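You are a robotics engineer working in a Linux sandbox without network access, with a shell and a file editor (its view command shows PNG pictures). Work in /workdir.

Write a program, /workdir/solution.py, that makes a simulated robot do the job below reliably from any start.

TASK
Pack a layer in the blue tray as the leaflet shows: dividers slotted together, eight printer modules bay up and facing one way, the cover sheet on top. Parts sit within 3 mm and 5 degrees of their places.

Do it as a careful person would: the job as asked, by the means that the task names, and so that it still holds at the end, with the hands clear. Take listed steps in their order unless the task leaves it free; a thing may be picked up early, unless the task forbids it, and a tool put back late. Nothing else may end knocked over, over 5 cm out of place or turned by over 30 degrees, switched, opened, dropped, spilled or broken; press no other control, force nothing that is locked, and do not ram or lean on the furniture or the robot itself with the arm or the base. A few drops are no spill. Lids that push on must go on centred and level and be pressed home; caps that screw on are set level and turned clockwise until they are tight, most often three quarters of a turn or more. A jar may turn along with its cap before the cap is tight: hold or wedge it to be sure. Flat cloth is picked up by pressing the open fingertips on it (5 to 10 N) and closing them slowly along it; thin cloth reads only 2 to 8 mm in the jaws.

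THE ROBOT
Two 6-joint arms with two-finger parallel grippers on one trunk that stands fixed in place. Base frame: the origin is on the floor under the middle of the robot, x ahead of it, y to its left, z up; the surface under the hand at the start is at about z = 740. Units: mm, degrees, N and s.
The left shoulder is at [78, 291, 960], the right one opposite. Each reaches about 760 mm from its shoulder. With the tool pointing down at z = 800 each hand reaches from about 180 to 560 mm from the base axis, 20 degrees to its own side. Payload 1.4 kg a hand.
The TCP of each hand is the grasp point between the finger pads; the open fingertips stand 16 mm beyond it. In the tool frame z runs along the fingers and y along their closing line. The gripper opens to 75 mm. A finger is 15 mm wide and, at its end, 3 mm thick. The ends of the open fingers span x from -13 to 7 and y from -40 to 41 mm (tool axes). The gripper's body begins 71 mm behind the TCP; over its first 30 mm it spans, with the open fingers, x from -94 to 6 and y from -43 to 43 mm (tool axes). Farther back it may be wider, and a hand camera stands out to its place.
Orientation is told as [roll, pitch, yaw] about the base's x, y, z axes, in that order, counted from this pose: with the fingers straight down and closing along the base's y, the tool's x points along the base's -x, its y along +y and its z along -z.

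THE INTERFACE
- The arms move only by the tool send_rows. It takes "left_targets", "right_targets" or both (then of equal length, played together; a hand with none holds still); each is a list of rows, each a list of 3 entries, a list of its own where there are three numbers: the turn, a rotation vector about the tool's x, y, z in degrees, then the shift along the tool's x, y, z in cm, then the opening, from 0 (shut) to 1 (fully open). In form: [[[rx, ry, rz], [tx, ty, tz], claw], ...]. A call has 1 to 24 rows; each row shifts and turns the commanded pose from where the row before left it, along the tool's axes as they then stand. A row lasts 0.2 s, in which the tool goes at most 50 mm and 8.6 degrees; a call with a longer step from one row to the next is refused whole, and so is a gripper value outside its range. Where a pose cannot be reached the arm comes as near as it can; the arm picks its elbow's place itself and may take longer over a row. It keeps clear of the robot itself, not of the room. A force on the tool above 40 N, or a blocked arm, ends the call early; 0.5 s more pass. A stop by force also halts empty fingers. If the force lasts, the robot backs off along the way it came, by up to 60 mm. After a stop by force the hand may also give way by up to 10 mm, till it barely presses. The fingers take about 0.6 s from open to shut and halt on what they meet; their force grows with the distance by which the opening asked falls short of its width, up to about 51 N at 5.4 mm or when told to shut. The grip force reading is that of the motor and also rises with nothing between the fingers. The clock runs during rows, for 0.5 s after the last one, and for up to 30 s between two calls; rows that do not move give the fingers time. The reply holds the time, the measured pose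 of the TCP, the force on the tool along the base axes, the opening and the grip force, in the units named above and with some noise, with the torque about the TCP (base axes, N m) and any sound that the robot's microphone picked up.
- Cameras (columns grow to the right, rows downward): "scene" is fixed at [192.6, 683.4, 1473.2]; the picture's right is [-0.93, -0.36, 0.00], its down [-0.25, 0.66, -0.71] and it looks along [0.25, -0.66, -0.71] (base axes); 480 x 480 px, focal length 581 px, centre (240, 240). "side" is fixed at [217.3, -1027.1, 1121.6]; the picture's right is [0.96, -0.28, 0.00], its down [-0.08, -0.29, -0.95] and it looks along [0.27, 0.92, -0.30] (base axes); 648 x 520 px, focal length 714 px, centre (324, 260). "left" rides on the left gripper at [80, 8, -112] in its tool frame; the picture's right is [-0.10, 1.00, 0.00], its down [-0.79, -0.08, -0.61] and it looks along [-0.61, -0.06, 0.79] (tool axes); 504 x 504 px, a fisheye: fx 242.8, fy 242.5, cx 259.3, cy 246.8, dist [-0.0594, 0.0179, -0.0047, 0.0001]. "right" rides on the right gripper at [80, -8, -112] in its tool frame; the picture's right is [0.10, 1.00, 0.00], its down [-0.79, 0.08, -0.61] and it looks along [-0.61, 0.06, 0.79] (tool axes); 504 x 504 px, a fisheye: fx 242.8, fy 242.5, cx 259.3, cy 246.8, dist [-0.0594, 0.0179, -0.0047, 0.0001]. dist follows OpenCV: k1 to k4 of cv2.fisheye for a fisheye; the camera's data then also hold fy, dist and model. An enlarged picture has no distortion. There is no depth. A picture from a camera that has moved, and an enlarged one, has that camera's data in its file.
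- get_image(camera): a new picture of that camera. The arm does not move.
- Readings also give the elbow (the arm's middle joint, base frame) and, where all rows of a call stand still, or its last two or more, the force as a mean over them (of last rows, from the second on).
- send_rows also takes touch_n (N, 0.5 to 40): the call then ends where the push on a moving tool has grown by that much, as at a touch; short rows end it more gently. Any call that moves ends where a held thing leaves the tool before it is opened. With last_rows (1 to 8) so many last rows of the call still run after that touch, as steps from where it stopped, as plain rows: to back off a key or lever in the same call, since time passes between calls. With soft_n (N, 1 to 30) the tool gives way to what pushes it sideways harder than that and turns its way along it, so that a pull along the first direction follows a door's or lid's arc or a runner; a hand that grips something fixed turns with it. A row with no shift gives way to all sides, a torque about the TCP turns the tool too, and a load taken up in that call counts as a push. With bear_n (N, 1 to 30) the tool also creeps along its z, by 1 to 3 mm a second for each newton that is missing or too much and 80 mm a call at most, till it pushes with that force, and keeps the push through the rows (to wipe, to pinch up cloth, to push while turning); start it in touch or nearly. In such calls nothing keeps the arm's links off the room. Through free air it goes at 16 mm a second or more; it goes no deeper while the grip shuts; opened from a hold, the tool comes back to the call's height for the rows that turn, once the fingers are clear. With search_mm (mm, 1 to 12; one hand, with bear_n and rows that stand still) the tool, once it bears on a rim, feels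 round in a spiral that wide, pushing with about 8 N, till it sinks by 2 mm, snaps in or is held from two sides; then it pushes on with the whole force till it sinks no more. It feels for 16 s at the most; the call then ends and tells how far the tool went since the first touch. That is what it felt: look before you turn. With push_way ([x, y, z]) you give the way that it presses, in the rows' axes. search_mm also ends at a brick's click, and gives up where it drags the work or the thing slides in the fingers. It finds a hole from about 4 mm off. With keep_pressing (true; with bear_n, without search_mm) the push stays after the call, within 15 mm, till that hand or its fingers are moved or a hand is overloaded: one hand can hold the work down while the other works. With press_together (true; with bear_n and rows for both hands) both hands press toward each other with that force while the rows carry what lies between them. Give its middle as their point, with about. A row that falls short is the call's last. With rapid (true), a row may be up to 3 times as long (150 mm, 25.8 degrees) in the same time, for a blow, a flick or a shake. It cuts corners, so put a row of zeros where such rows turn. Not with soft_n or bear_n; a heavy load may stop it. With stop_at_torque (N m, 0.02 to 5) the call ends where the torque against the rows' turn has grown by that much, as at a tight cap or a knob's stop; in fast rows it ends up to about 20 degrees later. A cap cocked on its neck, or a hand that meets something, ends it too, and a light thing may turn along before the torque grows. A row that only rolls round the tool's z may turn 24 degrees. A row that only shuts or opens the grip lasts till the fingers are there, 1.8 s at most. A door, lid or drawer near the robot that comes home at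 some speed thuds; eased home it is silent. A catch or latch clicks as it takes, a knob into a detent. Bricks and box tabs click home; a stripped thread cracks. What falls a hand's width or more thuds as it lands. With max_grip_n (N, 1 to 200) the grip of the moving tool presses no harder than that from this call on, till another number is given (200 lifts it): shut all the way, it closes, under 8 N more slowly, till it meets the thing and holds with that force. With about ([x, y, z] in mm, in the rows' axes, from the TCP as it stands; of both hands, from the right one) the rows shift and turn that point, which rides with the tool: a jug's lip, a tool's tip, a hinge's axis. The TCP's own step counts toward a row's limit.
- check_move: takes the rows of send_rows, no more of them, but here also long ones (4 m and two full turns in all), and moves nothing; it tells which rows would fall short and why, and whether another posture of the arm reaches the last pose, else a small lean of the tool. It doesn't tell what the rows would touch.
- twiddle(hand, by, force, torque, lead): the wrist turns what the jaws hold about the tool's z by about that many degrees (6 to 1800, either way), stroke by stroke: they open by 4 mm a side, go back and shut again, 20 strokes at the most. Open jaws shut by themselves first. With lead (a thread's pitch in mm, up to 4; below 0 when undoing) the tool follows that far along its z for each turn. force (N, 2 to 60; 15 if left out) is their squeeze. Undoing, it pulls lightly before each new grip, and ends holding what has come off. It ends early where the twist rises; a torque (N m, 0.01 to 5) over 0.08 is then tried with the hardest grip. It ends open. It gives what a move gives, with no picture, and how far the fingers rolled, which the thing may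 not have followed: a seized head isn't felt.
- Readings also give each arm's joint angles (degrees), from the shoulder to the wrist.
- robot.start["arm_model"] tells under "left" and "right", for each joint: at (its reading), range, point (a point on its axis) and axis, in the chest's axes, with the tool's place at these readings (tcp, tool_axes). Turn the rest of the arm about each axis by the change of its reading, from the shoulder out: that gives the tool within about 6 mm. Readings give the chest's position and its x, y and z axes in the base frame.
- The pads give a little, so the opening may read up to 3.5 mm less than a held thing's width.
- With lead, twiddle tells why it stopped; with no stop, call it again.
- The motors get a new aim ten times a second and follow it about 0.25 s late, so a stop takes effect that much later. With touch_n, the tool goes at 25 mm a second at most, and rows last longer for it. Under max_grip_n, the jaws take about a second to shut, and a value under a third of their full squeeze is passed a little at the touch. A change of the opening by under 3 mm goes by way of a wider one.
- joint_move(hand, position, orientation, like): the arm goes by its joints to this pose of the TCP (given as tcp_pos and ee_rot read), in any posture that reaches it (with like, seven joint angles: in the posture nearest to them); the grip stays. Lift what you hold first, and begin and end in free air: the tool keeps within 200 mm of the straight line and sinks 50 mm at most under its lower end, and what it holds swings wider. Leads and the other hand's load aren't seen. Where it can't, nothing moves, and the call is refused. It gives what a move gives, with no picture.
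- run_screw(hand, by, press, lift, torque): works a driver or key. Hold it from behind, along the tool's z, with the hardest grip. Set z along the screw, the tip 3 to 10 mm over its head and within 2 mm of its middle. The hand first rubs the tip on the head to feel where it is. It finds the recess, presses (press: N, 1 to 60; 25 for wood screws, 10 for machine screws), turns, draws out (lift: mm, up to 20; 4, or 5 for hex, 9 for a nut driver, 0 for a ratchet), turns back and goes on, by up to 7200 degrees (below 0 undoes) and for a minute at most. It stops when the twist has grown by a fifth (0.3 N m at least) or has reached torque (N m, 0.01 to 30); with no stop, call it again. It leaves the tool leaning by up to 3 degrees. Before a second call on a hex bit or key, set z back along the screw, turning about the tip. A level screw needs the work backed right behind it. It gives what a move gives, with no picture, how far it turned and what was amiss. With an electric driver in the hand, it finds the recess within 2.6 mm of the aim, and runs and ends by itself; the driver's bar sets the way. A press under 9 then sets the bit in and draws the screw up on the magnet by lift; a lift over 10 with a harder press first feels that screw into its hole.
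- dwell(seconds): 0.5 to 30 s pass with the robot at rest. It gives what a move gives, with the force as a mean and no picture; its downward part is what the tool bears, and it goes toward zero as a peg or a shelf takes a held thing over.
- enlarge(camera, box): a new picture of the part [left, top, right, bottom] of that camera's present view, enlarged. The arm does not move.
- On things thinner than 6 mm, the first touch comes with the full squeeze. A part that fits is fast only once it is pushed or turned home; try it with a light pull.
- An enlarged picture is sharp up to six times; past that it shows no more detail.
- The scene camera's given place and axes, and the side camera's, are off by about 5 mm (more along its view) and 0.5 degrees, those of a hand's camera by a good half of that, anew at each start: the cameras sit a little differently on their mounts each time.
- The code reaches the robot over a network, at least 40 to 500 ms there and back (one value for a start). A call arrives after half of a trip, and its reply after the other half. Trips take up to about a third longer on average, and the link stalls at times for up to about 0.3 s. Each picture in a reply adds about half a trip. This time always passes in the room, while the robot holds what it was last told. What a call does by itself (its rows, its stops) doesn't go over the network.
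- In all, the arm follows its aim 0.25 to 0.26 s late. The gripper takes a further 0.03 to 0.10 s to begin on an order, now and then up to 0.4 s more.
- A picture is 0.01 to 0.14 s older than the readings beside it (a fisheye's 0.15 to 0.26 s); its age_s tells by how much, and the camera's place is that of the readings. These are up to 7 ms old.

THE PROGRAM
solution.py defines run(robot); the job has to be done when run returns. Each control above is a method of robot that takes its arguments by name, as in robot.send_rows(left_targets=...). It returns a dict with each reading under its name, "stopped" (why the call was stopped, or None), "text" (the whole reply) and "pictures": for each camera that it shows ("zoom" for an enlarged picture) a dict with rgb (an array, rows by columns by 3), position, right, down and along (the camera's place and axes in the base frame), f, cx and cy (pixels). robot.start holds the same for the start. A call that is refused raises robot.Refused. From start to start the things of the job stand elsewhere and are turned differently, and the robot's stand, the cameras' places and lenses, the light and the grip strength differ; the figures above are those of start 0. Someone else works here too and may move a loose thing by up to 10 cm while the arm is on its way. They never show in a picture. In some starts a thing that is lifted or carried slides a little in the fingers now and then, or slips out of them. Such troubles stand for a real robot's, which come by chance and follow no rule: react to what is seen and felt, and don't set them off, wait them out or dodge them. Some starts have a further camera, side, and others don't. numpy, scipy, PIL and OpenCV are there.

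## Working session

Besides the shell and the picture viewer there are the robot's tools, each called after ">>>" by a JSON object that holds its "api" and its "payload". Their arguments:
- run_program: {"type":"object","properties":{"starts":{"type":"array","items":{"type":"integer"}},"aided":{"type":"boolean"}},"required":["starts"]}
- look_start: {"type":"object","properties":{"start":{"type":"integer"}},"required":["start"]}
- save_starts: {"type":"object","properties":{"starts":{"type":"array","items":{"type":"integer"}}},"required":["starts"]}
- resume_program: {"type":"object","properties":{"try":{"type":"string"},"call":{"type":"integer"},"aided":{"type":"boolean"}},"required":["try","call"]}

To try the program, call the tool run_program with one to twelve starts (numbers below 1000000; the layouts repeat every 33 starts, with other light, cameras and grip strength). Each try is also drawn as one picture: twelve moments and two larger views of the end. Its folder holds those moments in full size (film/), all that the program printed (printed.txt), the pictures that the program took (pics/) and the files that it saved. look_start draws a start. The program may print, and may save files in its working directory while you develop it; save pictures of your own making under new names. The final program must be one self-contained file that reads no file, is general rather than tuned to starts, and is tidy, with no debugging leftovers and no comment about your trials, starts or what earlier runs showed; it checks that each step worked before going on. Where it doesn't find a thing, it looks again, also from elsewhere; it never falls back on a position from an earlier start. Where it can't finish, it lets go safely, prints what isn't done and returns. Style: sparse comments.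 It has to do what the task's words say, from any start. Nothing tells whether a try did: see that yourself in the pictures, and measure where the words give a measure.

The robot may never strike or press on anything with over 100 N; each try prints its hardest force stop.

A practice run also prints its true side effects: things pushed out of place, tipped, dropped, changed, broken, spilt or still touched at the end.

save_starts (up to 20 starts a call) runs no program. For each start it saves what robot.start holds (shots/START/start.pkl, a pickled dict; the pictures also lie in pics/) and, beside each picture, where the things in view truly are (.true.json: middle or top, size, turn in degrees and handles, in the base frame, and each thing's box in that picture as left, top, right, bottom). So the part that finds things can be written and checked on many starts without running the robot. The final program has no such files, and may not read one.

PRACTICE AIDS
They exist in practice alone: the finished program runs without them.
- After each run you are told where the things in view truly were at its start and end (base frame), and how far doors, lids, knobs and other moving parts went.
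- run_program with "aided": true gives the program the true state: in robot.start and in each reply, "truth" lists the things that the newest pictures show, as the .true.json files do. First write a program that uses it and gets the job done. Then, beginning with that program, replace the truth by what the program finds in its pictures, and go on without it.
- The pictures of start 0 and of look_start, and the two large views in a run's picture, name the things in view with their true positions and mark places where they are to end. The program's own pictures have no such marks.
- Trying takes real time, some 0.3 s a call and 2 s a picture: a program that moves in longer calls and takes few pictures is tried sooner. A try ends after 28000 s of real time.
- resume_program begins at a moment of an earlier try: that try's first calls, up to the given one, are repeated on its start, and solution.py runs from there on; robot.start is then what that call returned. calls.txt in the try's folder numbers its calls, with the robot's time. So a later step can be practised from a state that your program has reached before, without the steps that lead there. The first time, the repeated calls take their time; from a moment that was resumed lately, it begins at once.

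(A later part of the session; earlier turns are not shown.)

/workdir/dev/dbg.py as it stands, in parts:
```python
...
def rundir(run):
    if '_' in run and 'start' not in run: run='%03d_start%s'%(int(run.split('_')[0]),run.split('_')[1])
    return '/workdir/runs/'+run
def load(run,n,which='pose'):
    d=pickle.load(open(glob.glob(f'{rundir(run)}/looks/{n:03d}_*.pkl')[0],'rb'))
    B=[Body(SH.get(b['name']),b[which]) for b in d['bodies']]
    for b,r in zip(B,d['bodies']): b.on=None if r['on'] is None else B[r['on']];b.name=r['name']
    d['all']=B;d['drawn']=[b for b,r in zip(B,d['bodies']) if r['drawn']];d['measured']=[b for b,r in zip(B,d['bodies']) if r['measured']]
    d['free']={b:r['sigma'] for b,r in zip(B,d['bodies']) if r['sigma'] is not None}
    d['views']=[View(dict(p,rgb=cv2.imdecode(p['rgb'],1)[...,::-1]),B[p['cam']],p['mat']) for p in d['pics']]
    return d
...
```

```bash
cd /workdir; grep -v "^      PALM\|^      TRAY" runs/011_start5/log.txt | sed -n '/rack/,$p' | cut -c1-190 | head -120
```

```text
[44 83] look 16 rack 
      RACK [0. 0. 0.]/54 moved [-0.27  3.14  0.   -0.   -0.   -0.74] sd [0.57 0.49 0.   0.   0.   0.17] 
      LONG [0.8  0.98 0.98]/348 moved [ 0.17  0.24  0.   -0.   -0.    0.03] sd [0.63 0.5  0.   0.   0.   0.17] 
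      SHORT [0.73 0.71 0.74]/145 moved [-0.04  0.47  0.    0.   -0.    0.01] sd [0.62 0.5  0.   0.   0.   0.21] 
      SHORT [0.9  1.   0.85]/167 moved [-0.08  0.52  0.    0.    0.   -0.03] sd [0.65 0.5  0.   0.   0.   0.2 ] 
      SHORT [1.   0.66 0.09]/206 moved [-0.05 -0.77 -0.   -0.   -0.    0.  ] sd [0.73 0.5  0.   0.   0.   0.19]
[44 83] merit 1.13 vs truth [-4.8  -3.25 -0.  ] yaw 0.3 tilt 0
[44 83] divider plan (23.4, 0, 5, 180, 0)
[47 91] look 17 strip 
      LONG [0.25 0.98 0.96]/335 moved [ 0.29  1.08  0.    0.   -0.   -0.13] sd [2.66 1.48 0.   0.   0.   0.3 ] 
[50 94] look 18 strip 
      LONG [0.04 0.84 0.49]/317 moved [-0.69  0.19 -0.    0.   -0.    0.03] sd [1.61 1.21 0.   0.   0.   0.28] 
[52 97]       nudge [ 0.    0.    0.   -0.37 -0.41 -0.32] miss [ 0.58 -2.22 -0.22  0.22  0.16  0.62] -> [ 0.66  1.01 -0.2  -0.42  0.28  0.21]
[53 99]       nudge [ 0.    0.    0.    0.3  -0.22  0.  ] miss [ 0.66  1.01 -0.2  -0.42  0.28  0.21] -> [-0.39  0.5   0.29 -0.36 -0.19  0.01]
[54 100] gripped 2.3 [ 0.74 -0.24 -0.27  0.31  0.3  -0.01]
[59 110] look 19 over 
      LONG [0.03 0.91 0.33]/141 moved [ 0.    0.03 -0.    0.35 -0.01 -0.04] sd [0.1  0.1  0.1  0.21 0.1  0.07]
[60 110] look 20 watcher 
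[62 110] look 21 over 
      LONG [0.84 0.89 0.9 ]/478 moved [ 1.78  0.05 -0.44  0.33 -0.08 -0.  ] sd [1.26 0.11 0.31 0.26 0.16 0.07] 
[62 110]    steer [  0.81   7.06 -13.56  -0.22  -0.11   0.25]
[64 114]       nudge [ 0.32  0.    0.    0.   -0.34  0.13] miss [ 1.84 -2.67  1.56 -0.19 -0.04  0.58] -> [ 0.52 -0.05 -0.55 -0.15 -0.81 -0.54]
[65 114] look 22 steer 
      LONG [0.03 0.93 0.28]/139 moved [ 0.    0.04 -0.    0.13 -0.   -0.01] sd [0.1  0.11 0.1  0.2  0.1  0.07]
[65 114]    steer [-0.11 -2.53 -0.88 -0.21 -1.   -0.44]
[66 116]       nudge [-0.19  0.    0.    0.    0.37  0.39] miss [-0.11 -2.53 -0.88 -0.21 -1.   -0.44] -> [-0.08 -0.14  0.01 -0.23 -0.25 -1.37]
[67 117]       nudge [-0.05  0.    0.    0.    0.    0.  ] miss [-0.08 -0.14  0.01 -0.23 -0.25 -1.37] -> [-0.07 -0.6   0.01 -0.24 -0.26 -1.19]
[68 119]       nudge [ 0.    0.    0.    0.   -0.05  0.  ] miss [-0.07 -0.6   0.01 -0.24 -0.26 -1.19] -> [ 0.1  -0.52 -0.16 -0.23 -0.37 -1.16]
[69 120]       nudge [0.   0.   0.   0.   0.05 0.  ] miss [ 0.1  -0.52 -0.16 -0.23 -0.37 -1.16] -> [ 0.3  -0.49  0.03 -0.22 -0.25 -1.07]
[70 121]       nudge [0.   0.   0.   0.   0.05 0.  ] miss [ 0.3  -0.49  0.03 -0.22 -0.25 -1.07] -> [ 0.05 -0.5   0.12 -0.23 -0.16 -1.07]
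[71 123]       nudge [ 0.    0.    0.    0.   -0.05  0.  ] miss [ 0.05 -0.5   0.12 -0.23 -0.16 -1.07] -> [ 0.21 -0.31 -0.04 -0.22 -0.28 -1.14]
[72 123] look 23 steer 
      LONG [0.03 0.94 0.28]/139 moved [ 0.   -0.01 -0.    0.06 -0.   -0.01] sd [0.1  0.11 0.1  0.21 0.1  0.07]
[72 123]    steer [-0.04 -0.7   0.68 -0.25  0.01 -1.16]
[73 124]       nudge [-0.93  0.    0.    0.    2.21  0.8 ] miss [-0.07 -1.26 -4.44 -0.17 -1.73 -0.67] -> [-0.41 -3.31  0.14 -0.33 -0.3  -0.06]
[75 124] look 24 rocked 
      LONG [0.99 0.95 0.99]/478 moved [ 0.25 -0.03  0.02  0.17  0.19 -0.02] sd [1.27 0.11 0.27 0.28 0.15 0.08] 
[75 124] rocked [ 1.01  0.56 20.99  1.17 -2.09  0.08]
[76 126]       nudge [-0.44  0.71  0.   -0.58  0.55  0.34] miss [ -2.74  -1.52 -10.2   -0.59  -1.27  -0.18] -> [-0.97  0.22 -3.87 -0.52  0.15  0.66]
[78 126] look 25 tilted 
      LONG [0.96 0.89 1.  ]/478 moved [ 0.45  0.03  0.18  0.18  0.01 -0.07] sd [1.26 0.11 0.27 0.31 0.15 0.09] 
[78 126] tilted [-0.24 -0.05 18.35  1.3  -2.59 -0.29]
[78 126]    steer [-1.16  1.24 -2.58 -0.65 -0.02  1.05]
[79 128]       nudge [ 0.    0.23  0.    0.   -0.16  0.16] miss [-1.16  1.24 -2.58 -0.65 -0.02  1.05] -> [-0.06 -1.87  0.1  -0.83 -0.38  0.79]
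[80 130]       nudge [ 0.    0.    0.   -0.3  -0.08  0.24] miss [-0.06 -1.87  0.1  -0.83 -0.38  0.79] -> [-0.16  0.32  0.52 -0.71 -0.36  0.78]
[81 130] look 26 steer 
      LONG [0.03 0.81 0.24]/139 moved [ 0.    0.02  0.    0.01 -0.   -0.03] sd [0.1  0.11 0.1  0.23 0.1  0.08]
[81 130]    steer [-0.12  2.17  0.5  -0.71 -0.46  0.78]
[82 132]       nudge [0.   0.   0.   0.   0.   0.41] miss [-0.12  2.17  0.5  -0.71 -0.46  0.78] -> [ 1.37 -1.04  1.4  -0.83 -0.52  0.12]
[83 133]       nudge [ 0.   -0.18  0.    0.    0.16  0.  ] miss [ 1.37 -1.04  1.4  -0.83 -0.52  0.12] -> [ 1.07 -1.89  1.53 -0.83 -0.12  0.19]
[84 134]       nudge [ 0.   -0.27  0.    0.    0.    0.  ] miss [ 1.07 -1.89  1.53 -0.83 -0.12  0.19] -> [ 0.83 -0.84  2.08 -0.76 -0.09  0.22]
[85 136]       nudge [ 0.   -0.27  0.    0.    0.    0.15] miss [ 0.83 -0.84  2.08 -0.76 -0.09  0.22] -> [ 0.87 -2.12  1.68 -0.77 -0.08 -0.59]
[86 137]       nudge [ 0.   -0.24  0.    0.    0.   -0.16] miss [ 0.87 -2.12  1.68 -0.77 -0.08 -0.59] -> [ 0.97 -1.35  0.08 -0.68 -0.18 -0.27]
[87 139]       nudge [ 0.    0.    0.    0.    0.13 -0.27] miss [ 0.97 -1.35  0.08 -0.68 -0.18 -0.27] -> [ 0.58 -1.35  0.29 -0.73 -0.06  0.14]
[88 139] look 27 steer 
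      LONG [0.03 0.84 0.22]/139 moved [-0.   -0.02 -0.    0.08 -0.    0.08] sd [0.1  0.11 0.1  0.22 0.1  0.08]
[88 139]    steer [-0.35 -1.25  0.01 -0.76  0.12  0.01]
[89 141]       nudge [ 1.02  0.    0.    0.   -2.79 -1.34] miss [-1.48 -2.73 -4.88 -0.51  1.77 -0.07] -> [ 0.18  0.3  -1.15 -0.29  0.13  0.32]
[91 141] look 28 level 
      LONG [0.99 0.94 0.99]/474 moved [ 0.02  0.02 -0.09 -0.    0.01  0.05] sd [1.35 0.11 0.26 0.29 0.15 0.08] 
[91 141] level [-0.34  0.71 16.02  0.85  0.02 -0.08]
[94 143] look 29 down 
      LONG [1.   0.95 1.  ]/459 moved [-0.11  0.2   0.05  1.44 -0.01 -0.1 ] sd [1.7  0.11 0.25 0.29 0.15 0.08] 
[94 143] down [-0.13  0.24  2.    1.57  0.02 -0.15] [4.5, 1.3, 1.8]
[98 147] look 30 left 
      LONG [0.94 0.96 1.  ]/747 moved [ 0.   -0.48  0.67 -0.97 -0.03  0.08] sd [0.51 0.19 0.19 0.38 0.1  0.08] 
[98 147] left [-0.11 -0.28  1.75  0.53 -0.01 -0.08] [ 1. -0. 15.]/0/0
[99 152] divider plan (25.0, -20, 5, 180, 180)
[103 157] look 31 strip 
      SHORT [1.   0.99 0.62]/168 moved [ 1.    1.75  0.   -0.    0.   -0.01] sd [1.63 1.5  0.   0.   0.   0.32] 
[106 160] look 32 strip 
      SHORT [1.   0.98 0.81]/163 moved [ 0.69  0.42  0.   -0.    0.   -0.01] sd [1.26 1.21 0.   0.   0.   0.29] 
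[108 163] gripped 1.9 [ 0.67 -0.03 -0.08 -0.1   0.12  0.21]
[113 175] look 33 over 
      SHORT [0.9  1.   0.17]/53 moved [ 0.    0.01 -0.    0.1  -0.    0.05] sd [0.1  0.16 0.1  0.26 0.1  0.16]
[114 175] look 34 watcher 
[116 175] look 35 over 
      SHORT [0.95 1.   0.98]/192 moved [ 0.29  0.06 -0.4   0.32  0.29  0.02] sd [0.36 0.18 0.47 0.44 0.34 0.19] 
[116 175]    steer [-2.4   5.09 -8.99 -0.17  0.06 -0.01]
[118 178]       nudge [ 0.    0.    0.    0.   -0.1  -0.14] miss [ 1.47 -0.53 -0.11  0.14  0.23 -0.46] -> [2.06 0.27 0.81 0.19 0.12 0.54]
[119 180]       nudge [ 0.    0.    0.   -0.3   0.    0.18] miss [2.06 0.27 0.81 0.19 0.12 0.54] -> [-0.56 -0.54  0.89  0.15  0.6   0.07]
[120 180] look 36 steer 
      SHORT [0.86 1.   0.18]/59 moved [-0.    0.05 -0.   -0.01 -0.    0.02] sd [0.1  0.15 0.1  0.25 0.1  0.15]
[120 180]    steer [-0.68 -3.9   0.66  0.15  0.59 -1.07]
[121 181]       nudge [ 0.    0.    0.    0.   -0.48 -0.26] miss [-0.68 -3.9   0.66  0.15  0.59 -1.07] -> [0.02 0.46 0.93 0.4  0.5  0.13]
[122 181] look 37 steer 
      SHORT [0.86 1.   0.17]/59 moved [-0.    0.04 -0.    0.03 -0.    0.02] sd [0.1  0.15 0.1  0.25 0.1  0.15]
[122 181]    steer [-0.88 -0.17  0.63  0.38  0.6   1.09]
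[123 183]       nudge [ 0.    0.79  0.   -0.47  0.    0.26] miss [-0.84  0.08 -4.24  0.38  0.32  1.09] -> [-3.27 -1.83 -2.48  0.37  0.47  0.2 ]
[125 183] look 38 level 
      SHORT [0.83 1.   0.98]/203 moved [ 0.37  0.05 -0.09  0.05 -0.16 -0.01] sd [0.37 0.17 0.48 0.41 0.35 0.18] 
[125 183] level [ 1.37  0.24 20.59 -0.8  -0.62  0.29]
[128 186] look 39 down 
      SHORT [0.87 0.99 0.96]/201 moved [-0.44  0.01  0.1   0.11  0.01  0.02] sd [0.35 0.18 0.48 0.42 0.35 0.18] 
[128 186] down [ 4.3   1.05 18.63 -0.   -1.26  0.2 ] [-5.5, -0.7, 5.6]
[132 191] look 40 over 
      SHORT [0.85 1.   0.15]/53 moved [-0.   -0.04 -0.   -0.04 -0.    0.03] sd [0.1  0.16 0.1  0.26 0.1  0.16]
[133 191] look 41 watcher 
[135 191] look 42 over 
      SHORT [0.95 1.   0.99]/193 moved [ 0.09 -0.02  0.07 -0.1   0.02 -0.01] sd [0.36 0.18 0.48 0.43 0.34 0.18] 
[135 191]    steer [-0.53 -0.2  -9.74  0.03  0.29  0.84]
[137 195]       nudge [ 0.   -0.39  0.    0.    0.    0.  ] miss [ 2.33  0.17  2.94  0.04 -0.6   0.08] -> [ 1.15 -0.36  2.35  0.   -0.36  0.08]
[138 196]       nudge [ 0.   -0.27  0.    0.   -0.09  0.  ] miss [ 1.15 -0.36  2.35  0.   -0.36  0.08] -> [-0.96 -0.09  0.02  0.05 -0.09  0.23]
[139 196] look 43 steer 
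      SHORT [0.86 1.   0.17]/58 moved [-0.    0.04 -0.    0.01 -0.    0.01] sd [0.1  0.15 0.1  0.25 0.1  0.15]
[139 196]    steer [-1.39  2.69 -0.28  0.18 -0.12 -0.51]
[140 198]       nudge [ 0.    0.    0.    0.    0.31 -0.17] miss [-1.39  2.69 -0.28  0.18 -0.12 -0.51] -> [-1.14  1.08 -0.41 -0.03 -0.24  0.03]
[141 200]       nudge [0.   0.   0.   0.   0.14 0.  ] miss [-1.14  1.08 -0.41 -0.03 -0.24  0.03] -> [-0.75  0.67 -0.21 -0.05 -0.31  0.05]
[142 200] look 44 steer 
      SHORT [0.85 1.   0.17]/59 moved [-0.01  0.   -0.    0.01 -0.    0.01] sd [0.1  0.15 0.1  0.25 0.1  0.15]
[142 200]    steer [-0.83 -3.11 -0.29 -0.14 -0.26  0.15]
[143 201]       nudge [ 0.    0.    0.    0.   -0.34  0.09] miss [-0.83 -3.11 -0.29 -0.14 -0.26  0.15] -> [ 0.07 -1.   -0.72 -0.03 -0.43 -0.41]
[144 202]       nudge [ 0.    0.    0.    0.   -0.13 -0.11] miss [ 0.07 -1.   -0.72 -0.03 -0.43 -0.41] -> [ 0.84 -0.07 -0.92  0.02 -0.57  0.53]
[145 202] look 45 steer 
      SHORT [0.85 1.   0.17]/60 moved [-0.01  0.   -0.    0.   -0.    0.  ] sd [0.1  0.15 0.1  0.25 0.1  0.15]
[145 202]    steer [ 0.92  2.14 -0.98  0.11 -0.57  0.39]
[146 204]       nudge [0.   0.   0.   0.   0.25 0.08] miss [ 0.92  2.14 -0.98  0.11 -0.57  0.39] -> [ 1.67 -1.04 -1.64 -0.09 -0.72 -0.32]
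[147 206]       nudge [ 0.    0.2   0.   -0.38 -0.19 -0.08] miss [ 1.67 -1.04 -1.64 -0.09 -0.72 -0.32] -> [ 0.4  -1.96 -1.3  -0.11 -0.54  0.53]
[148 207]       nudge [ 0.    0.    0.    0.   -0.22  0.18] miss [ 0.4  -1.96 -1.3  -0.11 -0.54  0.53] -> [ 0.47  0.37 -1.22  0.02 -0.53  0.3 ]
[149 208]       nudge [0.   0.   0.   0.   0.   0.05] miss [ 0.47  0.37 -1.22  0.02 -0.53  0.3 ] -> [ 0.34  1.27 -1.24  0.07 -0.51 -0.35]
```

```bash
cd /workdir; python dev/dbg.py 11_5 26 38 39 h=600 cols=3; grep -A2 "look .* steer" runs/011_start5/log.txt | grep PALM | cut -c1-120 | head -5; sed -n '/LONG 0/,$p' /dev/null; grep -B3 -A6 "look 4[345] steer" runs/011_start5/log.txt | cut -c1-170 | grep -v SHORT
```

```text
      PALM [0. 0. 0.]/0 moved [-0.13  0.19 -0.07  0.01  0.1   0.  ] sd [1.43 1.34 0.21 0.39 0.13 0.29] 
      PALM [0. 0. 0.]/0 moved [-0.01  0.04  0.32  0.   -0.14 -0.  ] sd [1.42 1.34 0.22 0.39 0.13 0.29] 
      PALM [0. 0. 0.]/0 moved [-0.01 -0.19 -0.15  0.01  0.05 -0.  ] sd [1.49 1.34 0.26 0.4  0.12 0.29] 
      PALM [0. 0. 0.]/0 moved [-0.11 -0.03 -0.09  0.02 -0.08  0.  ] sd [1.43 1.34 0.26 0.39 0.12 0.29] 
      PALM [0. 0. 0.]/0 moved [-0.03  0.26 -0.23 -0.01  0.01 -0.03] sd [1.34 1.35 0.25 0.14 0.16 0.29] 
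[135 191]    steer [-0.53 -0.2  -9.74  0.03  0.29  0.84]
[137 195]       nudge [ 0.   -0.39  0.    0.    0.    0.  ] miss [ 2.33  0.17  2.94  0.04 -0.6   0.08] -> [ 1.15 -0.36  2.35  0.   -0.36  0.08]
[138 196]       nudge [ 0.   -0.27  0.    0.   -0.09  0.  ] miss [ 1.15 -0.36  2.35  0.   -0.36  0.08] -> [-0.96 -0.09  0.02  0.05 -0.09  0.23]
[139 196] look 43 steer 
      TRAY [0.99 0.93 0.98]/216 moved [-0.82 -0.27 -0.    0.    0.   -0.21] sd [1.43 1.35 0.   0.   0.   0.3 ] 
      PALM [0. 0. 0.]/0 moved [-0.08 -0.21 -0.31  0.26  0.03 -0.03] sd [1.34 1.35 0.24 0.13 0.16 0.29] 
[139 196]    steer [-1.39  2.69 -0.28  0.18 -0.12 -0.51]
[140 198]       nudge [ 0.    0.    0.    0.    0.31 -0.17] miss [-1.39  2.69 -0.28  0.18 -0.12 -0.51] -> [-1.14  1.08 -0.41 -0.03 -0.24  0.03]
[141 200]       nudge [0.   0.   0.   0.   0.14 0.  ] miss [-1.14  1.08 -0.41 -0.03 -0.24  0.03] -> [-0.75  0.67 -0.21 -0.05 -0.31  0.05]
[142 200] look 44 steer 
      TRAY [1.   0.91 0.99]/215 moved [ 1.13 -0.04 -0.   -0.   -0.    0.04] sd [1.43 1.35 0.   0.   0.   0.3 ] 
      PALM [0. 0. 0.]/0 moved [-0.01  0.28 -0.08 -0.17 -0.04  0.01] sd [1.34 1.35 0.24 0.14 0.16 0.29] 
[142 200]    steer [-0.83 -3.11 -0.29 -0.14 -0.26  0.15]
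[143 201]       nudge [ 0.    0.    0.    0.   -0.34  0.09] miss [-0.83 -3.11 -0.29 -0.14 -0.26  0.15] -> [ 0.07 -1.   -0.72 -0.03 -0.43 -0.41]
[144 202]       nudge [ 0.    0.    0.    0.   -0.13 -0.11] miss [ 0.07 -1.   -0.72 -0.03 -0.43 -0.41] -> [ 0.84 -0.07 -0.92  0.02 -0.57  0.53]
[145 202] look 45 steer 
      TRAY [0.98 0.93 0.99]/216 moved [-0.64  0.04 -0.    0.    0.   -0.04] sd [1.43 1.35 0.   0.   0.   0.3 ] 
      PALM [0. 0. 0.]/0 moved [ 0.01 -0.16 -0.06  0.18  0.   -0.01] sd [1.34 1.35 0.24 0.13 0.16 0.29] 
[145 202]    steer [ 0.92  2.14 -0.98  0.11 -0.57  0.39]
[146 204]       nudge [0.   0.   0.   0.   0.25 0.08] miss [ 0.92  2.14 -0.98  0.11 -0.57  0.39] -> [ 1.67 -1.04 -1.64 -0.09 -0.72 -0.32]
[147 206]       nudge [ 0.    0.2   0.   -0.38 -0.19 -0.08] miss [ 1.67 -1.04 -1.64 -0.09 -0.72 -0.32] -> [ 0.4  -1.96 -1.3  -0.11 -0.54  0.53]
```

View /workdir/m.png

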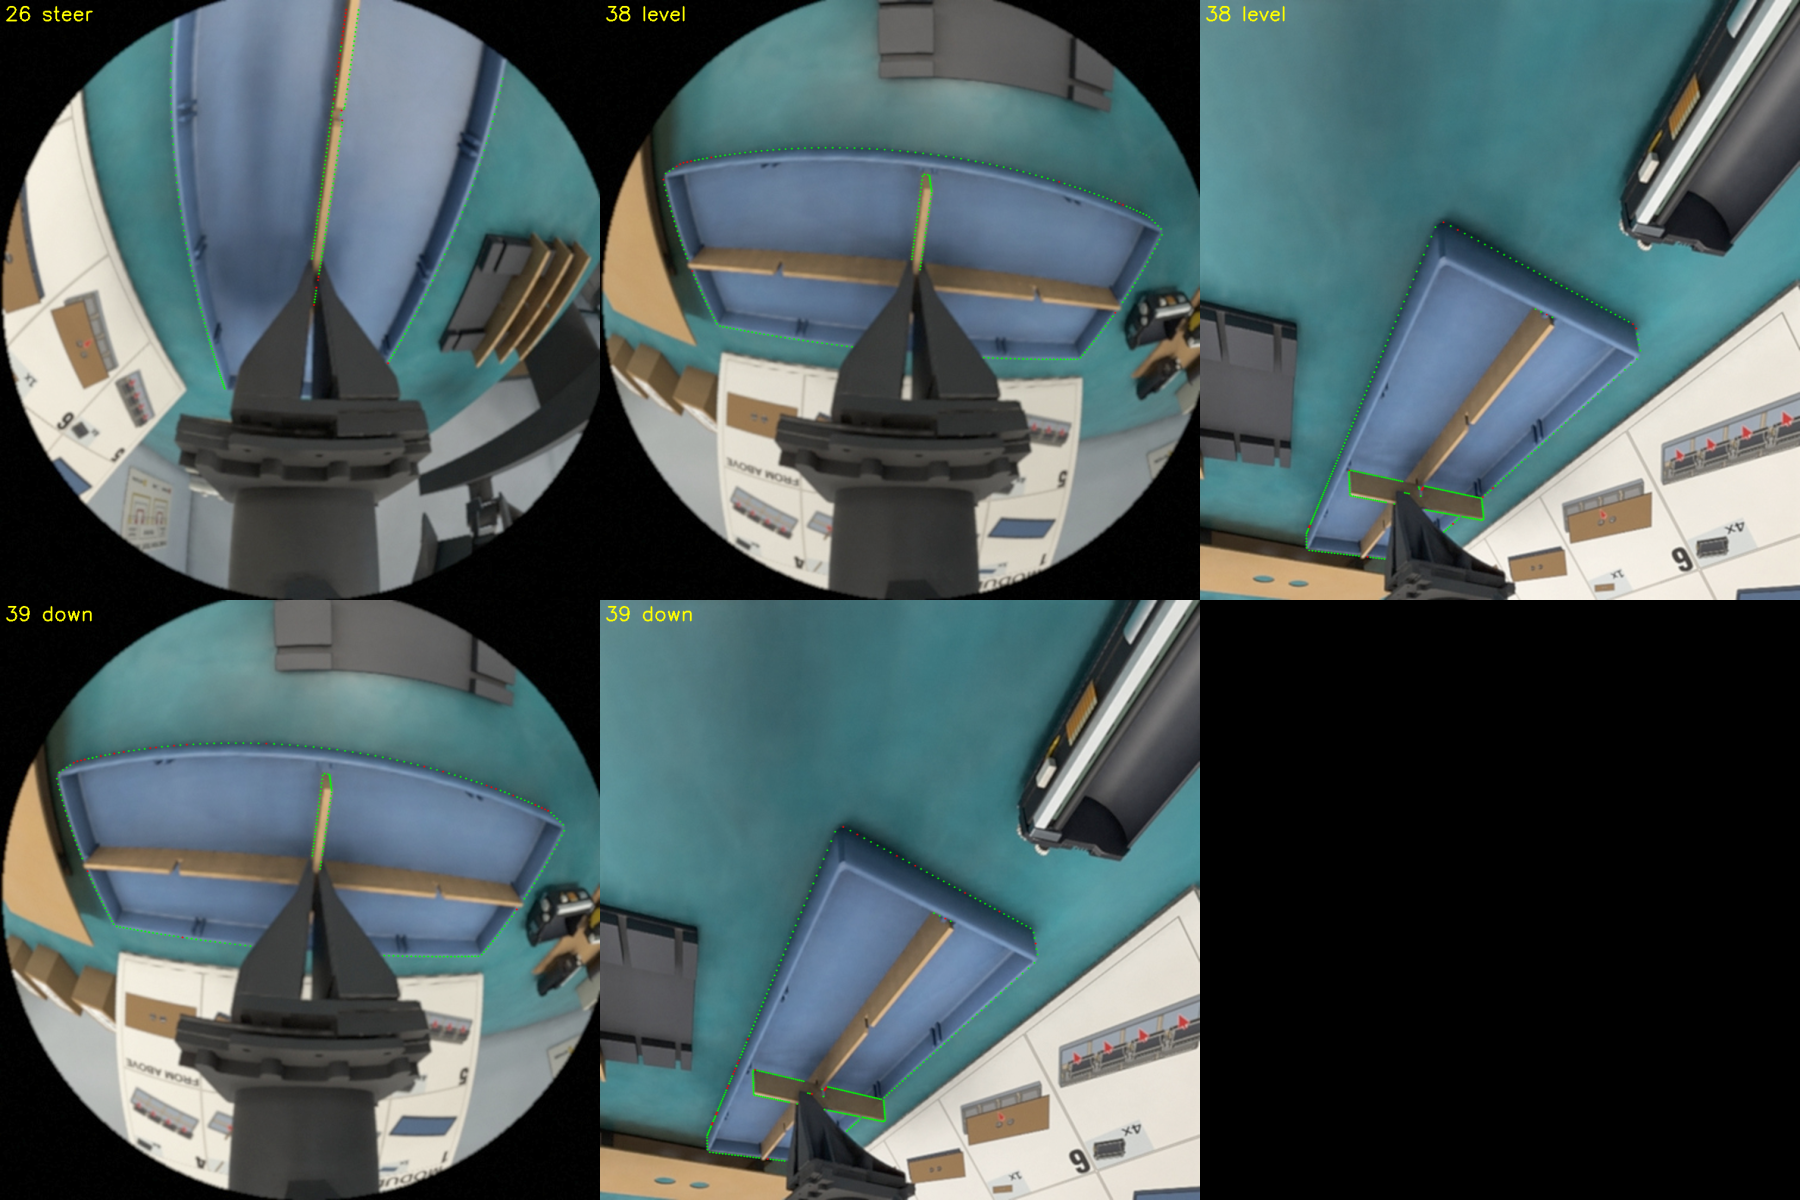

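```bash
cd /workdir; for s in 2 12; do echo == $s; grep -v "^      PALM\|^      TRAY\|nudge" runs/011_start$s/log.txt | sed -n '/divider plan/,$p' | cut -c1-150 | grep -v "^      LONG" | head -60 | tail -32; done; python - <<'E'
import pickle,numpy as np
np.set_printoptions(precision=1,suppress=True,linewidth=200)
for s in (2,12):
    f=open(f'/workdir/runs/011_start{s}/moves.pkl','rb');R=[]
    try:
        while 1:R.append(pickle.load(f))
    except EOFError:pass
    for i,r in enumerate(R):
        if np.abs(r[4]-r[5]).max()>2:
            print(s,i,r[0],r[1],r[3],r[4],r[5]);
            break
E
```

```text
== 2
[45 88] divider plan (23.4, 0, 5, 180, 180)
[48 96] look 17 strip 
[51 101] look 18 strip 
[59 122] gripped 1.8 [ 54.56   1.72  -6.91   2.97 -11.95  24.19]
[66 135] look 19 over 
[67 135] look 20 watcher 
[69 135] look 21 over 
[69 135]    steer [ 335.07  393.24 -211.36  -19.92  -25.97 -321.88]
[82 176] look 22 steer 
[82 176]    steer [ 459.15  432.08  140.3    17.33    3.96 -429.  ]
[95 215] look 23 steer 
[95 215]    steer [ 516.83  566.05  150.49   20.56  -11.41 -430.67]
[110 262] look 24 steer 
[110 262]    steer [ 550.96  655.9   125.22   18.44  -13.04 -394.81]
[125 310] look 25 steer 
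[125 310]    steer [ 519.61  635.88  118.53   19.41   -7.68 -406.05]
[138 355] look 26 steer 
[141 358] look 27 rocked 
[141 358] rocked [ 337.05 -281.94  129.42  -27.72   11.53  119.57]
[144 360] look 28 tilted 
[144 360] tilted [ 385.35 -170.54  230.3   -32.66   17.43  117.79]
[144 360]    steer [ 290.64  209.68  -35.56   15.01  -37.92 -395.52]
== 12
[127 172] look 32 steer 
[127 172]    steer [-0.66  1.39 -3.33 -1.74 -1.06  0.68]
[134 181] look 33 steer 
[137 182] look 34 level 
[137 182] level [-5.96 -8.61 27.29  1.17  0.84 -1.05]
[140 186] look 35 down 
[140 186] down [ 3.58 -9.29 12.24  0.1  -2.88 -0.45] [-2.7, -0.6, 2.2]
[144 192] look 36 over 
[145 192] look 37 watcher 
[147 192] look 38 over 
[147 192]    steer [ 3.37  5.34 -9.32  0.6   1.22  0.36]
[154 200] look 39 steer 
[154 200]    steer [  2.08   9.86 -11.72   0.51   1.16   1.75]
[161 206] look 40 steer 
[161 206]    steer [ -2.55  37.14 -13.73   0.96   1.73   1.32]
[168 212] look 41 steer 
[168 212]    steer [-38.11 237.57 -64.6    6.52   7.72   2.03]
[175 217] look 42 steer 
[175 217]    steer [-37.88 237.29 -63.49   6.6    7.78   2.01]
[182 223] look 43 steer 
[185 224] look 44 rocked 
[185 224] rocked [ 29.99 -86.76 123.67 -13.33  -3.96  -0.53]
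[188 226] look 45 tilted 
[188 226] tilted [ 28.67 -85.79 119.68 -12.98  -5.85   0.62]
[188 226]    steer [-64.51 215.99 -73.49   6.48   6.51  -3.06]
[195 232] look 46 steer 
[195 232]    steer [-89.54 392.85 -85.46  13.09   9.74  -6.32]
[207 243] look 47 steer 
[207 243]    steer [-86.65 407.16 -88.87  13.65   8.76  -8.13]
[220 254] look 48 steer 
[220 254]    steer [-87.18 407.62 -89.1   13.65   8.71  -8.79]
[233 266] look 49 steer 
2 6 right 6 [-24.8 -33.1 157.3  21.    9.4 -20.5] [ 17.2 -33.9 157.1  26.8  -9.6 -11.9] [-13.5 -34.1 157.3  22.9   4.3 -18.1]
12 26 left 22 [ 29.2   3.5 101.7  73.    0.1  -3.6] [-62.2  29.9  81.3  27.3  21.3  29.8] [-58.7  28.4  82.5  29.5  20.9  28.7]
```

```bash
cd /workdir; cat > dev/mv.py <<'E'
import pickle,numpy as np,sys
sys.path.insert(0,'/workdir/dev')
from dbg import rundir
np.set_printoptions(precision=1,suppress=True,linewidth=200)
def moves(run):
    f=open(rundir(run)+'/moves.pkl','rb');R=[]
    try:
        while 1:R.append(pickle.load(f))
    except EOFError:pass
    return R
if __name__=='__main__':
  for run in sys.argv[1:]:
    n=0
    for i,r in enumerate(moves(run)):
        if np.abs(r[4]-r[5]).max()>2 and n<4:
            print(run,i,r[0],r[1],r[3],'goal',r[4],'err',r[5]-r[4]);n+=1
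E
python dev/mv.py 11_0 11_1 11_2 11_5 11_8 11_12; grep -n "" runs/011_start2/calls.txt | sed -n 14,22p | cut -c1-260; python dev/dbg.py 11_12 20 21 h=450 cols=3
```

```text
11_0 168 right 6 [25.9 53.8 70.9 57.7 -3.8 71.3] goal [25.4 53.8 76.3 50.3 -1.8 71.3] err [ 0.1 -1.  -0.7  0.9 -2.3  0.1]
11_0 194 right 6 [ 19.7  49.8  76.6  49.9  -0.8 -12.9] goal [ 19.5  52.   78.3  46.5  -0.4 -12.9] err [ 0.1 -2.2 -1.4  2.7 -0.2 -0. ]
11_0 214 right 6 [ 19.8  50.   76.6  50.2  -0.7 -13. ] goal [ 19.6  52.2  77.9  46.9  -0.3 -12.9] err [-0.  -2.1 -1.1  2.9 -0.3  0. ]
11_0 285 right 6 [ 9.7 47.3 81.6 47.6 -0.9 -2.9] goal [ 9.1 49.7 82.6 44.6  0.3 -2.5] err [-0.1 -2.3 -0.6  2.  -0.1  0.1]
11_1 6 right 17 [ 45.7 -12.6 143.7  26.7 -27.6 -83.8] goal [ 59.4  57.4  30.2  78.5 -20.1 -81.9] err [ 0.1 -0.3  2.1 -1.3 -0.3  0.1]
11_1 14 left 7 [-18.3  41.8  68.   59.6 -13.9  35.8] goal [-51.4  67.   26.6  62.9  24.7  48.3] err [-0.2 -1.1  3.1 -1.8 -0.2  0.1]
11_1 123 right 4 [23.8 54.5 69.3 54.6  9.7 58.2] goal [22.7 52.1 77.5 45.  11.5 59.9] err [ 0.2 -1.4 -0.8  2.3  0.4 -0.8]
11_1 126 right 2 [22.9 47.8 72.6 55.5 14.  58.6] goal [21.4 47.3 78.1 47.9 14.8 61. ] err [-0.2  0.4  0.1 -1.   2.4  0.1]
11_2 6 right 6 [-24.8 -33.1 157.3  21.    9.4 -20.5] goal [ 17.2 -33.9 157.1  26.8  -9.6 -11.9] err [-30.7  -0.2   0.2  -3.9  13.9  -6.2]
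11_2 7 right 14 [-13.5 -34.1 157.3  22.9   4.3 -18.1] goal [ 43.1  50.3  61.5  76.1 -20.9 -52.4] err [-29.3  -6.8  -5.3   1.4  10.7   1.9]
11_2 8 right 20 [ 13.8  43.5  56.2  77.5 -10.2 -50.5] goal [-49.1  22.2  93.8  78.3  38.6  84.4] err [-28.3  12.1   3.    0.8   8.5   5.4]
11_2 9 right 13 [-77.4  34.3  96.8  79.1  47.1  89.8] goal [-12.2 -16.3 126.3  58.2  16.9  90.9] err [-33.9   4.4   1.8  -1.   14.6   4.1]
11_5 83 right 6 [ 11.8  57.3  62.1  55.3   1.  -10.7] goal [ 11.9  58.6  65.   50.8   0.8 -10.7] err [ 0.  -1.2 -1.5  2.5  0.  -0. ]
11_5 204 right 6 [ 2.3 54.6 67.2 52.6  1.5 -1. ] goal [ 2.4 57.1 67.4 50.5  1.6 -1.2] err [-0.  -2.4 -0.   1.7 -0.2  0.1]
11_8 49 right 5 [16.2 45.5 85.5 48.7  4.9 77.5] goal [15.7 46.8 88.  43.9  6.1 77.5] err [ 0.3 -1.  -1.1  2.4 -1.2  0.1]
11_8 201 right 6 [ 13.   43.7  87.9  44.4  -1.6 -11.8] goal [ 12.2  45.9  89.9  40.5  -0.  -11.3] err [ 0.  -2.4 -1.3  2.4  0.1  0.3]
11_8 332 right 3 [ 21.1   6.2 146.5  27.2   5.1  72.8] goal [ 20.8  10.6 146.7  21.7   5.   72.7] err [ 0.1 -2.2  0.   3.3 -0.5 -0.7]
11_8 333 right 1 [ 20.9   8.4 146.7  25.    4.6  72. ] goal [ 20.6  10.6 146.7  21.7   5.   72.8] err [ 0.1 -2.2  0.   3.3 -0.4 -0.6]
11_12 26 left 22 [ 29.2   3.5 101.7  73.    0.1  -3.6] goal [-62.2  29.9  81.3  27.3  21.3  29.8] err [ 3.5 -1.4  1.3  2.2 -0.4 -1.1]
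11_12 27 right 2 [ 9.9 54.7 64.4 60.3  7.1 68.7] goal [10.  54.4 67.9 56.6  7.5 68.9] err [-0.2  0.3 -3.6  3.7 -0.3 -0.2]
11_12 28 right 2 [ 9.8 54.7 64.3 60.3  7.2 68.7] goal [10.  54.4 67.9 56.6  7.5 68.9] err [-0.2  0.3 -3.6  3.7 -0.4 -0.2]
11_12 29 right 2 [ 9.8 54.7 64.3 60.3  7.1 68.7] goal [10.  54.4 67.9 56.6  7.5 68.9] err [-0.2  0.3 -3.6  3.7 -0.3 -0.2]
14:14 20.4 s get_image
15:15 22.5 s send_rows
16:16 22.6 s get_image
17:17 28.1 s send_rows
18:18 28.2 s get_image
19:19 34.7 s send_rows
20:20 35.7 s send_rows
21:21 35.8 s get_image
22:22 40.9 s send_rows
```

View /workdir/runs/011_start12/film.png

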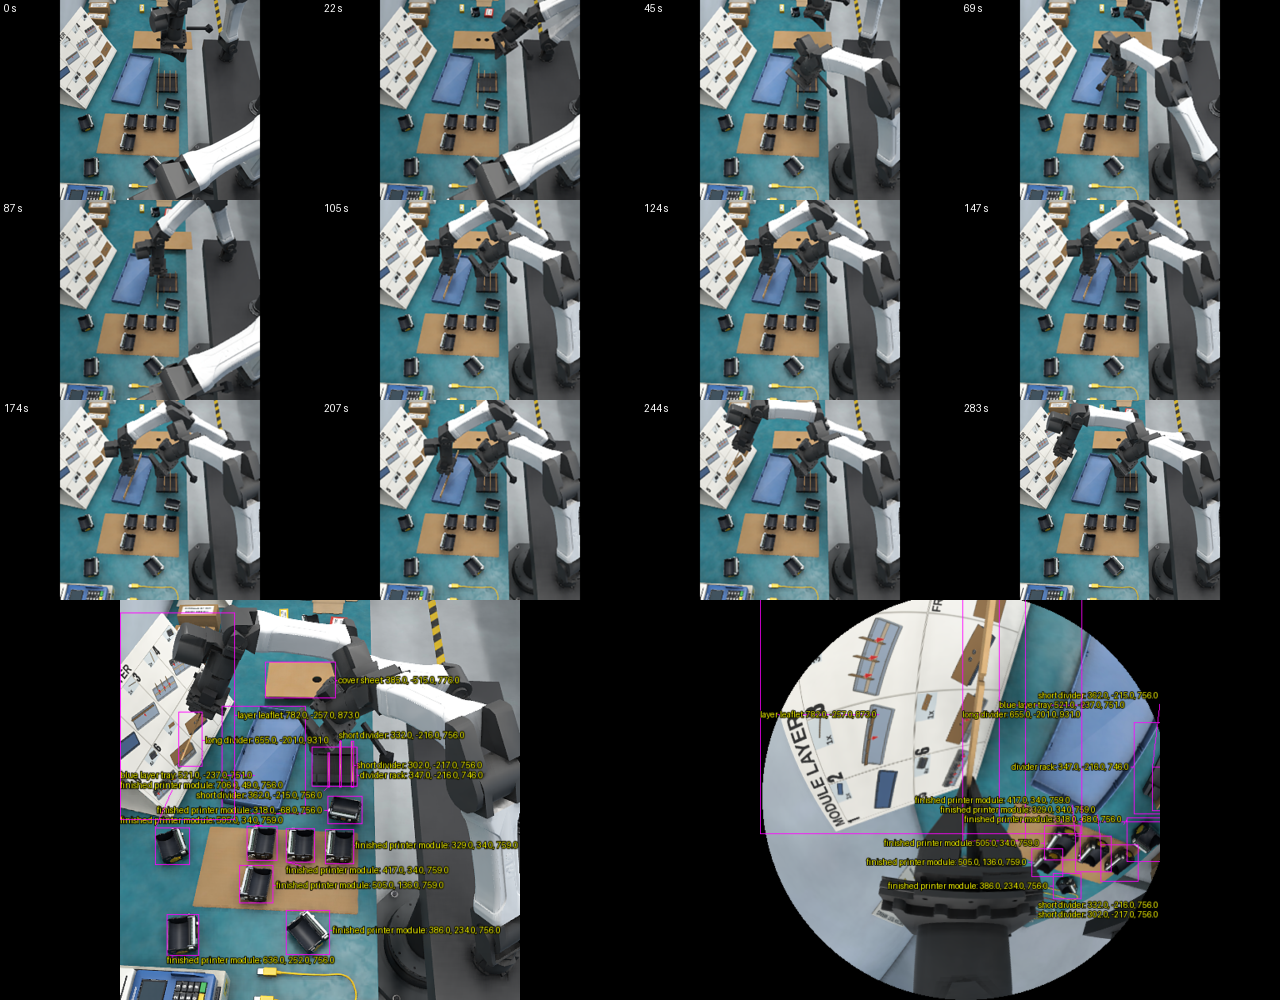

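```bash
cd /workdir; for s in 0 1 8; do echo == $s; grep "\] rocked\|\] tilted\|\] level\|\] down\|\] left\|divider plan\|gripped" runs/011_start$s/log.txt | head -16| cut -c1-130; done;  grep -v "^      PALM\|^      LONG" runs/011_start0/log.txt | sed -n '/look 21/,/\] down/p' | cut -c1-175
```

```text
== 0
[43 95] divider plan (23.4, 0, 5, 180, 0)
[51 110] gripped 2.3 [ 0.02 -0.13  0.15  0.19  0.13  0.14]
[70 135] rocked [ 2.3   0.21 21.41  0.87 -2.35  0.12]
[73 137] tilted [ 2.25  0.63 18.23  1.82 -3.35  0.63]
[97 169] level [ 2.54 -1.9  18.72  1.13 -0.54 -0.01]
[100 173] down [ 2.61 -3.12 11.16 -0.08 -3.13  0.24] [-1.3, -0.7, 4.8]
[123 202] rocked [-0.59 -0.53 21.99  1.13 -2.43 -0.2 ]
[126 205] tilted [-0.32 -1.07 16.15  1.63 -2.36 -0.32]
[162 254] level [ 0.41 -1.68 22.43  1.81  0.57  0.02]
[165 258] down [ 1.35 -5.35 11.19 -0.61 -3.11  0.41] [3.9, 2.0, 3.9]
[210 318] rocked [-0.44 -1.25 21.79  4.31 -2.13 -0.24]
[213 320] tilted [-0.09  0.18 10.03  2.66 -2.27 -0.03]
[251 373] level [-2.42 -1.63 21.9   1.34  2.47  0.37]
[254 376] down [-4.76 -6.43 11.28 -1.39  3.31  0.09] [1.1, 0.2, 4.5]
[259 383] left [-4.83 -6.47 30.96 -0.23  2.74  0.46] [ 6.  6. 24.]/1/3
[260 388] divider plan (25.0, -20, 5, 180, 180)
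== 1
[44 89] divider plan (23.32, -41, 5, 180, 0)
[52 104] gripped 1.8 [-0.23  0.18 -0.28 -0.11  0.13  0.02]
[73 132] rocked [ 2.28  1.26 21.63  0.95 -2.26  0.29]
[76 134] tilted [ 0.41 -0.02 19.92  1.37 -2.92 -0.09]
[110 179] level [ 1.31  0.2  10.41 -0.52 -1.32 -0.16]
[113 182] down [ 1.26  0.24  2.21 -0.    0.15 -0.09] [-2.7, 0.4, 1.6]
[148 226] rocked [ 0.5  -0.51 22.72 -0.11 -0.72 -0.06]
[151 228] tilted [-1.44 -1.52 22.16  0.61 -0.53 -0.03]
[189 280] level [ 2.54  2.07 11.36  2.62  3.23 -0.74]
[192 283] down [ 2.55  2.12 11.25  0.32  3.23 -0.7 ] [-3.9, 0.3, 9.4]
[226 326] rocked [ 0.28 -2.06 27.07  0.91 -2.27 -0.59]
[229 328] tilted [-0.01 -2.9  25.13  0.8  -1.63 -0.73]
[246 350] level [-1.   -0.97 12.59 -1.06  3.61  0.51]
[249 353] down [-0.12 -1.16 11.28  0.25  3.29  0.45] [3.3, 1.1, 8.1]
[254 359] left [-2.58  1.87 30.51  1.61  2.81  0.5 ] [ 3. -3. 24.]/1/3
[255 364] divider plan (24.716233585830345, -20, 5, 180, 180)
== 8
[44 88] divider plan (23.4, 0, 5, 180, 0)
[54 107] gripped 2.0 [ 0.19  0.42 -0.69 -0.06 -0.36 -0.16]
[73 131] rocked [ 1.21 -0.98 22.06  0.51 -2.68 -0.41]
[76 134] tilted [-0.36  0.56 17.48  1.5  -2.83  0.25]
[92 154] level [-0.39 -0.22 18.09  0.63  1.12  0.3 ]
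[95 158] down [-1.78 -1.08 10.83  0.03  3.22  0.4 ] [1.4, 2.0, 6.2]
[129 202] rocked [ 2.99 -3.43 22.74  2.   -2.69 -0.11]
[132 204] tilted [ 2.79 -3.2  18.76  2.59 -2.88  0.52]
[170 256] level [-0.18 -5.14 13.55  6.26 -2.31  0.38]
[173 259] down [ 0.35 -6.    2.25 -0.65  0.09 -0.22] [-0.4, -0.8, 1.3]
[218 319] rocked [ 1.74 -2.06 19.35  1.6  -2.21 -0.74]
[221 322] tilted [ 1.85 -1.56 18.04  2.05 -2.82 -0.4 ]
[259 374] level [ 1.45 -1.12 18.39  4.15 -0.44 -0.35]
[262 378] down [ 0.8  -1.5  10.86  0.98 -2.91 -0.65] [-1.5, 0.2, 4.6]
[267 384] left [ 1.48 -1.82 34.19  1.45 -2.04 -0.46] [-0.  2. 24.]/0/3
[268 390] divider plan (25.0, -20, 5, 180, 180)
[59 120] look 21 over 
      TRAY [1. 1. 1.]/288 moved [ 1.19 -0.03  0.   -0.    0.   -0.02] sd [1.78 1.36 0.   0.   0.   0.28] 
[59 120]    steer [ -1.24   1.69 -14.34  -0.34  -0.22   1.94]
[61 126]       nudge [ 0.2   0.    0.    0.    0.   -0.14] miss [ 1.73  0.62  0.26  0.   -0.08 -0.07] -> [ 1.73  0.33 -0.15  0.04 -0.11  0.18]
[62 127]       nudge [0.13 0.   0.   0.   0.14 0.  ] miss [ 1.73  0.33 -0.15  0.04 -0.11  0.18] -> [ 0.61  0.69  0.2   0.03  0.12 -0.22]
[63 127] look 22 steer 
      TRAY [0. 1. 1.]/122 moved [-0.    0.77  0.    0.   -0.   -0.3 ] sd [3.   1.39 0.   0.   0.   0.3 ] 
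[63 127]    steer [ 0.54  0.49  0.59 -0.03  0.39 -1.34]
[64 129]       nudge [ 0.11  0.    0.    0.   -0.19 -0.19] miss [ 0.54  0.49  0.59 -0.03  0.39 -1.34] -> [ 0.34  0.28  0.65 -0.03  0.45 -1.26]
[65 131]       nudge [ 0.09  0.    0.    0.   -0.21 -0.17] miss [ 0.34  0.28  0.65 -0.03  0.45 -1.26] -> [-0.52 -2.31 -0.1  -0.02  0.07 -0.4 ]
[66 132]       nudge [-0.1   0.    0.    0.    0.    0.26] miss [-0.52 -2.31 -0.1  -0.02  0.07 -0.4 ] -> [-0.18 -0.76 -0.13  0.02 -0.02 -0.77]
[67 132] look 23 steer 
      TRAY [0. 1. 1.]/121 moved [ 0.   -0.34  0.   -0.    0.    0.19] sd [3.   1.39 0.   0.   0.   0.3 ] 
[67 132]    steer [-0.14 -1.11 -0.37  0.   -0.2  -0.1 ]
[68 135]       nudge [-1.09  0.    0.    0.    2.49  1.07] miss [-0.14 -1.67 -5.14  0.   -1.8  -0.06] -> [-0.7   0.58  0.29 -0.24 -0.24 -0.39]
[70 135] look 24 rocked 
      TRAY [1.   1.   0.99]/336 moved [ 0.21 -0.07 -0.   -0.   -0.    0.09] sd [1.76 1.36 0.   0.   0.   0.29] 
[70 135] rocked [ 2.3   0.21 21.41  0.87 -2.35  0.12]
[71 137]       nudge [-0.68  0.65  0.    0.    0.77  0.94] miss [-4.71 -0.4  -9.69 -0.44 -0.63 -0.32] -> [-2.44  0.2  -1.01 -0.76  1.86 -1.22]
[73 137] look 25 tilted 
      TRAY [0.99 1.   0.99]/335 moved [ 0.81 -0.03 -0.    0.   -0.   -0.23] sd [1.89 1.35 0.   0.   0.   0.29] 
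[73 137] tilted [ 2.25  0.63 18.23  1.82 -3.35  0.63]
[73 137]    steer [-5.66 -5.46 -4.1  -0.92  1.5  -1.95]
[74 140]       nudge [ 0.17  0.    0.    0.   -1.46 -0.87] miss [-5.66 -5.46 -4.1  -0.92  1.5  -1.95] -> [-3.91 -2.58 -2.77 -0.74 -0.45 -1.06]
[75 142]       nudge [-0.28  0.31  0.    0.    0.   -0.26] miss [-3.91 -2.58 -2.77 -0.74 -0.45 -1.06] -> [-5.41 -0.56 -3.15 -0.65 -0.25 -0.59]
[76 143]       nudge [-0.36  0.43  0.    0.    0.    0.13] miss [-5.41 -0.56 -3.15 -0.65 -0.25 -0.59] -> [-5.04 -1.31 -3.39 -0.72  0.34 -0.87]
[77 145]       nudge [-0.22  0.37  0.    0.   -0.29 -0.12] miss [-5.04 -1.31 -3.39 -0.72  0.34 -0.87] -> [-5.21 -0.67 -2.11 -0.81  0.53 -0.48]
[78 146]       nudge [ 0.    0.    0.    0.   -0.87  0.13] miss [-5.21 -0.67 -2.11 -0.81  0.53 -0.48] -> [-4.93 -0.63 -2.12 -0.77  0.44 -0.97]
[79 148]       nudge [-0.33  0.33  0.    0.    0.    0.1 ] miss [-4.93 -0.63 -2.12 -0.77  0.44 -0.97] -> [-4.21  2.19 -1.09 -0.9   1.16 -0.58]
[80 148] look 26 steer 
      TRAY [0.   1.   0.97]/120 moved [ 0.31  0.07  0.   -0.   -0.   -0.02] sd [2.89 1.39 0.   0.   0.   0.3 ] 
[80 148]    steer [-4.93  2.19 -1.06 -0.92  1.3  -0.47]
[81 150]       nudge [ 0.    0.    0.    0.42 -0.69  0.  ] miss [-4.93  2.19 -1.06 -0.92  1.3  -0.47] -> [-5.51  2.29 -1.24 -0.93  1.5  -0.37]
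[82 151]       nudge [ 0.    0.    0.    0.45 -0.78  0.  ] miss [-5.51  2.29 -1.24 -0.93  1.5  -0.37] -> [-5.03  2.58 -1.12 -0.91  1.32 -0.45]
[83 153]       nudge [ 0.    0.    0.    0.46 -0.69  0.  ] miss [-5.03  2.58 -1.12 -0.91  1.32 -0.45] -> [-4.06  1.69 -0.85 -0.96  0.99 -0.41]
[84 154]       nudge [ 0.    0.    0.    0.33 -0.57  0.  ] miss [-4.06  1.69 -0.85 -0.96  0.99 -0.41] -> [-3.25  1.66 -0.83 -0.99  0.66 -0.41]
[85 156]       nudge [ 0.    0.    0.    0.3  -0.44  0.  ] miss [-3.25  1.66 -0.83 -0.99  0.66 -0.41] -> [-2.33  1.83 -0.59 -0.97  0.33 -0.43]
[86 158]       nudge [ 0.    0.    0.    0.3  -0.29  0.  ] miss [-2.33  1.83 -0.59 -0.97  0.33 -0.43] -> [-1.7   1.13 -0.5  -1.03  0.1  -0.39]
[87 158] look 27 steer 
      TRAY [0. 1. 1.]/118 moved [ 0.   -0.16 -0.    0.    0.   -0.08] sd [3.   1.39 0.   0.   0.   0.3 ] 
[87 158]    steer [-1.67  0.81 -0.56 -1.01  0.03 -0.87]
[88 160]       nudge [ 0.    0.    0.    0.   -0.23  0.09] miss [-1.67  0.81 -0.56 -1.01  0.03 -0.87] -> [-1.93  2.03 -1.06 -0.94  0.07 -0.89]
[89 161]       nudge [ 0.    0.    0.    0.38 -0.2  -0.22] miss [-1.93  2.03 -1.06 -0.94  0.07 -0.89] -> [-0.58  0.58 -0.41 -1.02 -0.36 -0.8 ]
[90 163]       nudge [ 0.    0.    0.    0.   -0.05  0.  ] miss [-0.58  0.58 -0.41 -1.02 -0.36 -0.8 ] -> [-0.61  0.73 -0.93 -1.02 -0.38 -0.83]
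[91 164]       nudge [ 0.    0.    0.    0.   -0.07  0.  ] miss [-0.61  0.73 -0.93 -1.02 -0.38 -0.83] -> [-0.15  0.73 -0.74 -1.05 -0.56 -0.64]
[92 166]       nudge [0.   0.   0.   0.   0.   0.05] miss [-0.15  0.73 -0.74 -1.05 -0.56 -0.64] -> [-0.52  1.16 -1.2  -1.02 -0.48 -0.95]
[93 168]       nudge [ 0.    0.21  0.    0.    0.   -0.12] miss [-0.52  1.16 -1.2  -1.02 -0.48 -0.95] -> [-0.36  0.45 -0.92 -1.11 -0.56 -0.85]
[94 168] look 28 steer 
      TRAY [0. 1. 1.]/119 moved [ 0.   -0.06  0.   -0.    0.    0.07] sd [3.   1.39 0.   0.   0.   0.3 ] 
[94 168]    steer [-0.34  0.94 -0.69 -1.1  -0.61 -0.66]
[95 169]       nudge [ 1.27  0.    0.    0.   -3.18 -1.24] miss [-1.39  0.63 -5.45 -0.73  1.53 -0.5 ] -> [-0.67  5.18 -2.16 -0.46 -0.09  0.08]
[97 169] look 29 level 
      TRAY [0.97 0.99 0.98]/334 moved [ 1.66 -0.06  0.    0.    0.    0.12] sd [1.88 1.35 0.   0.   0.   0.29] 
[97 169] level [ 2.54 -1.9  18.72  1.13 -0.54 -0.01]
[100 173] look 30 down 
      TRAY [0.99 0.99 0.98]/335 moved [ 0.48  0.14 -0.    0.   -0.   -0.11] sd [1.91 1.34 0.   0.   0.   0.29] 
[100 173] down [ 2.61 -3.12 11.16 -0.08 -3.13  0.24] [-1.3, -0.7, 4.8]
```

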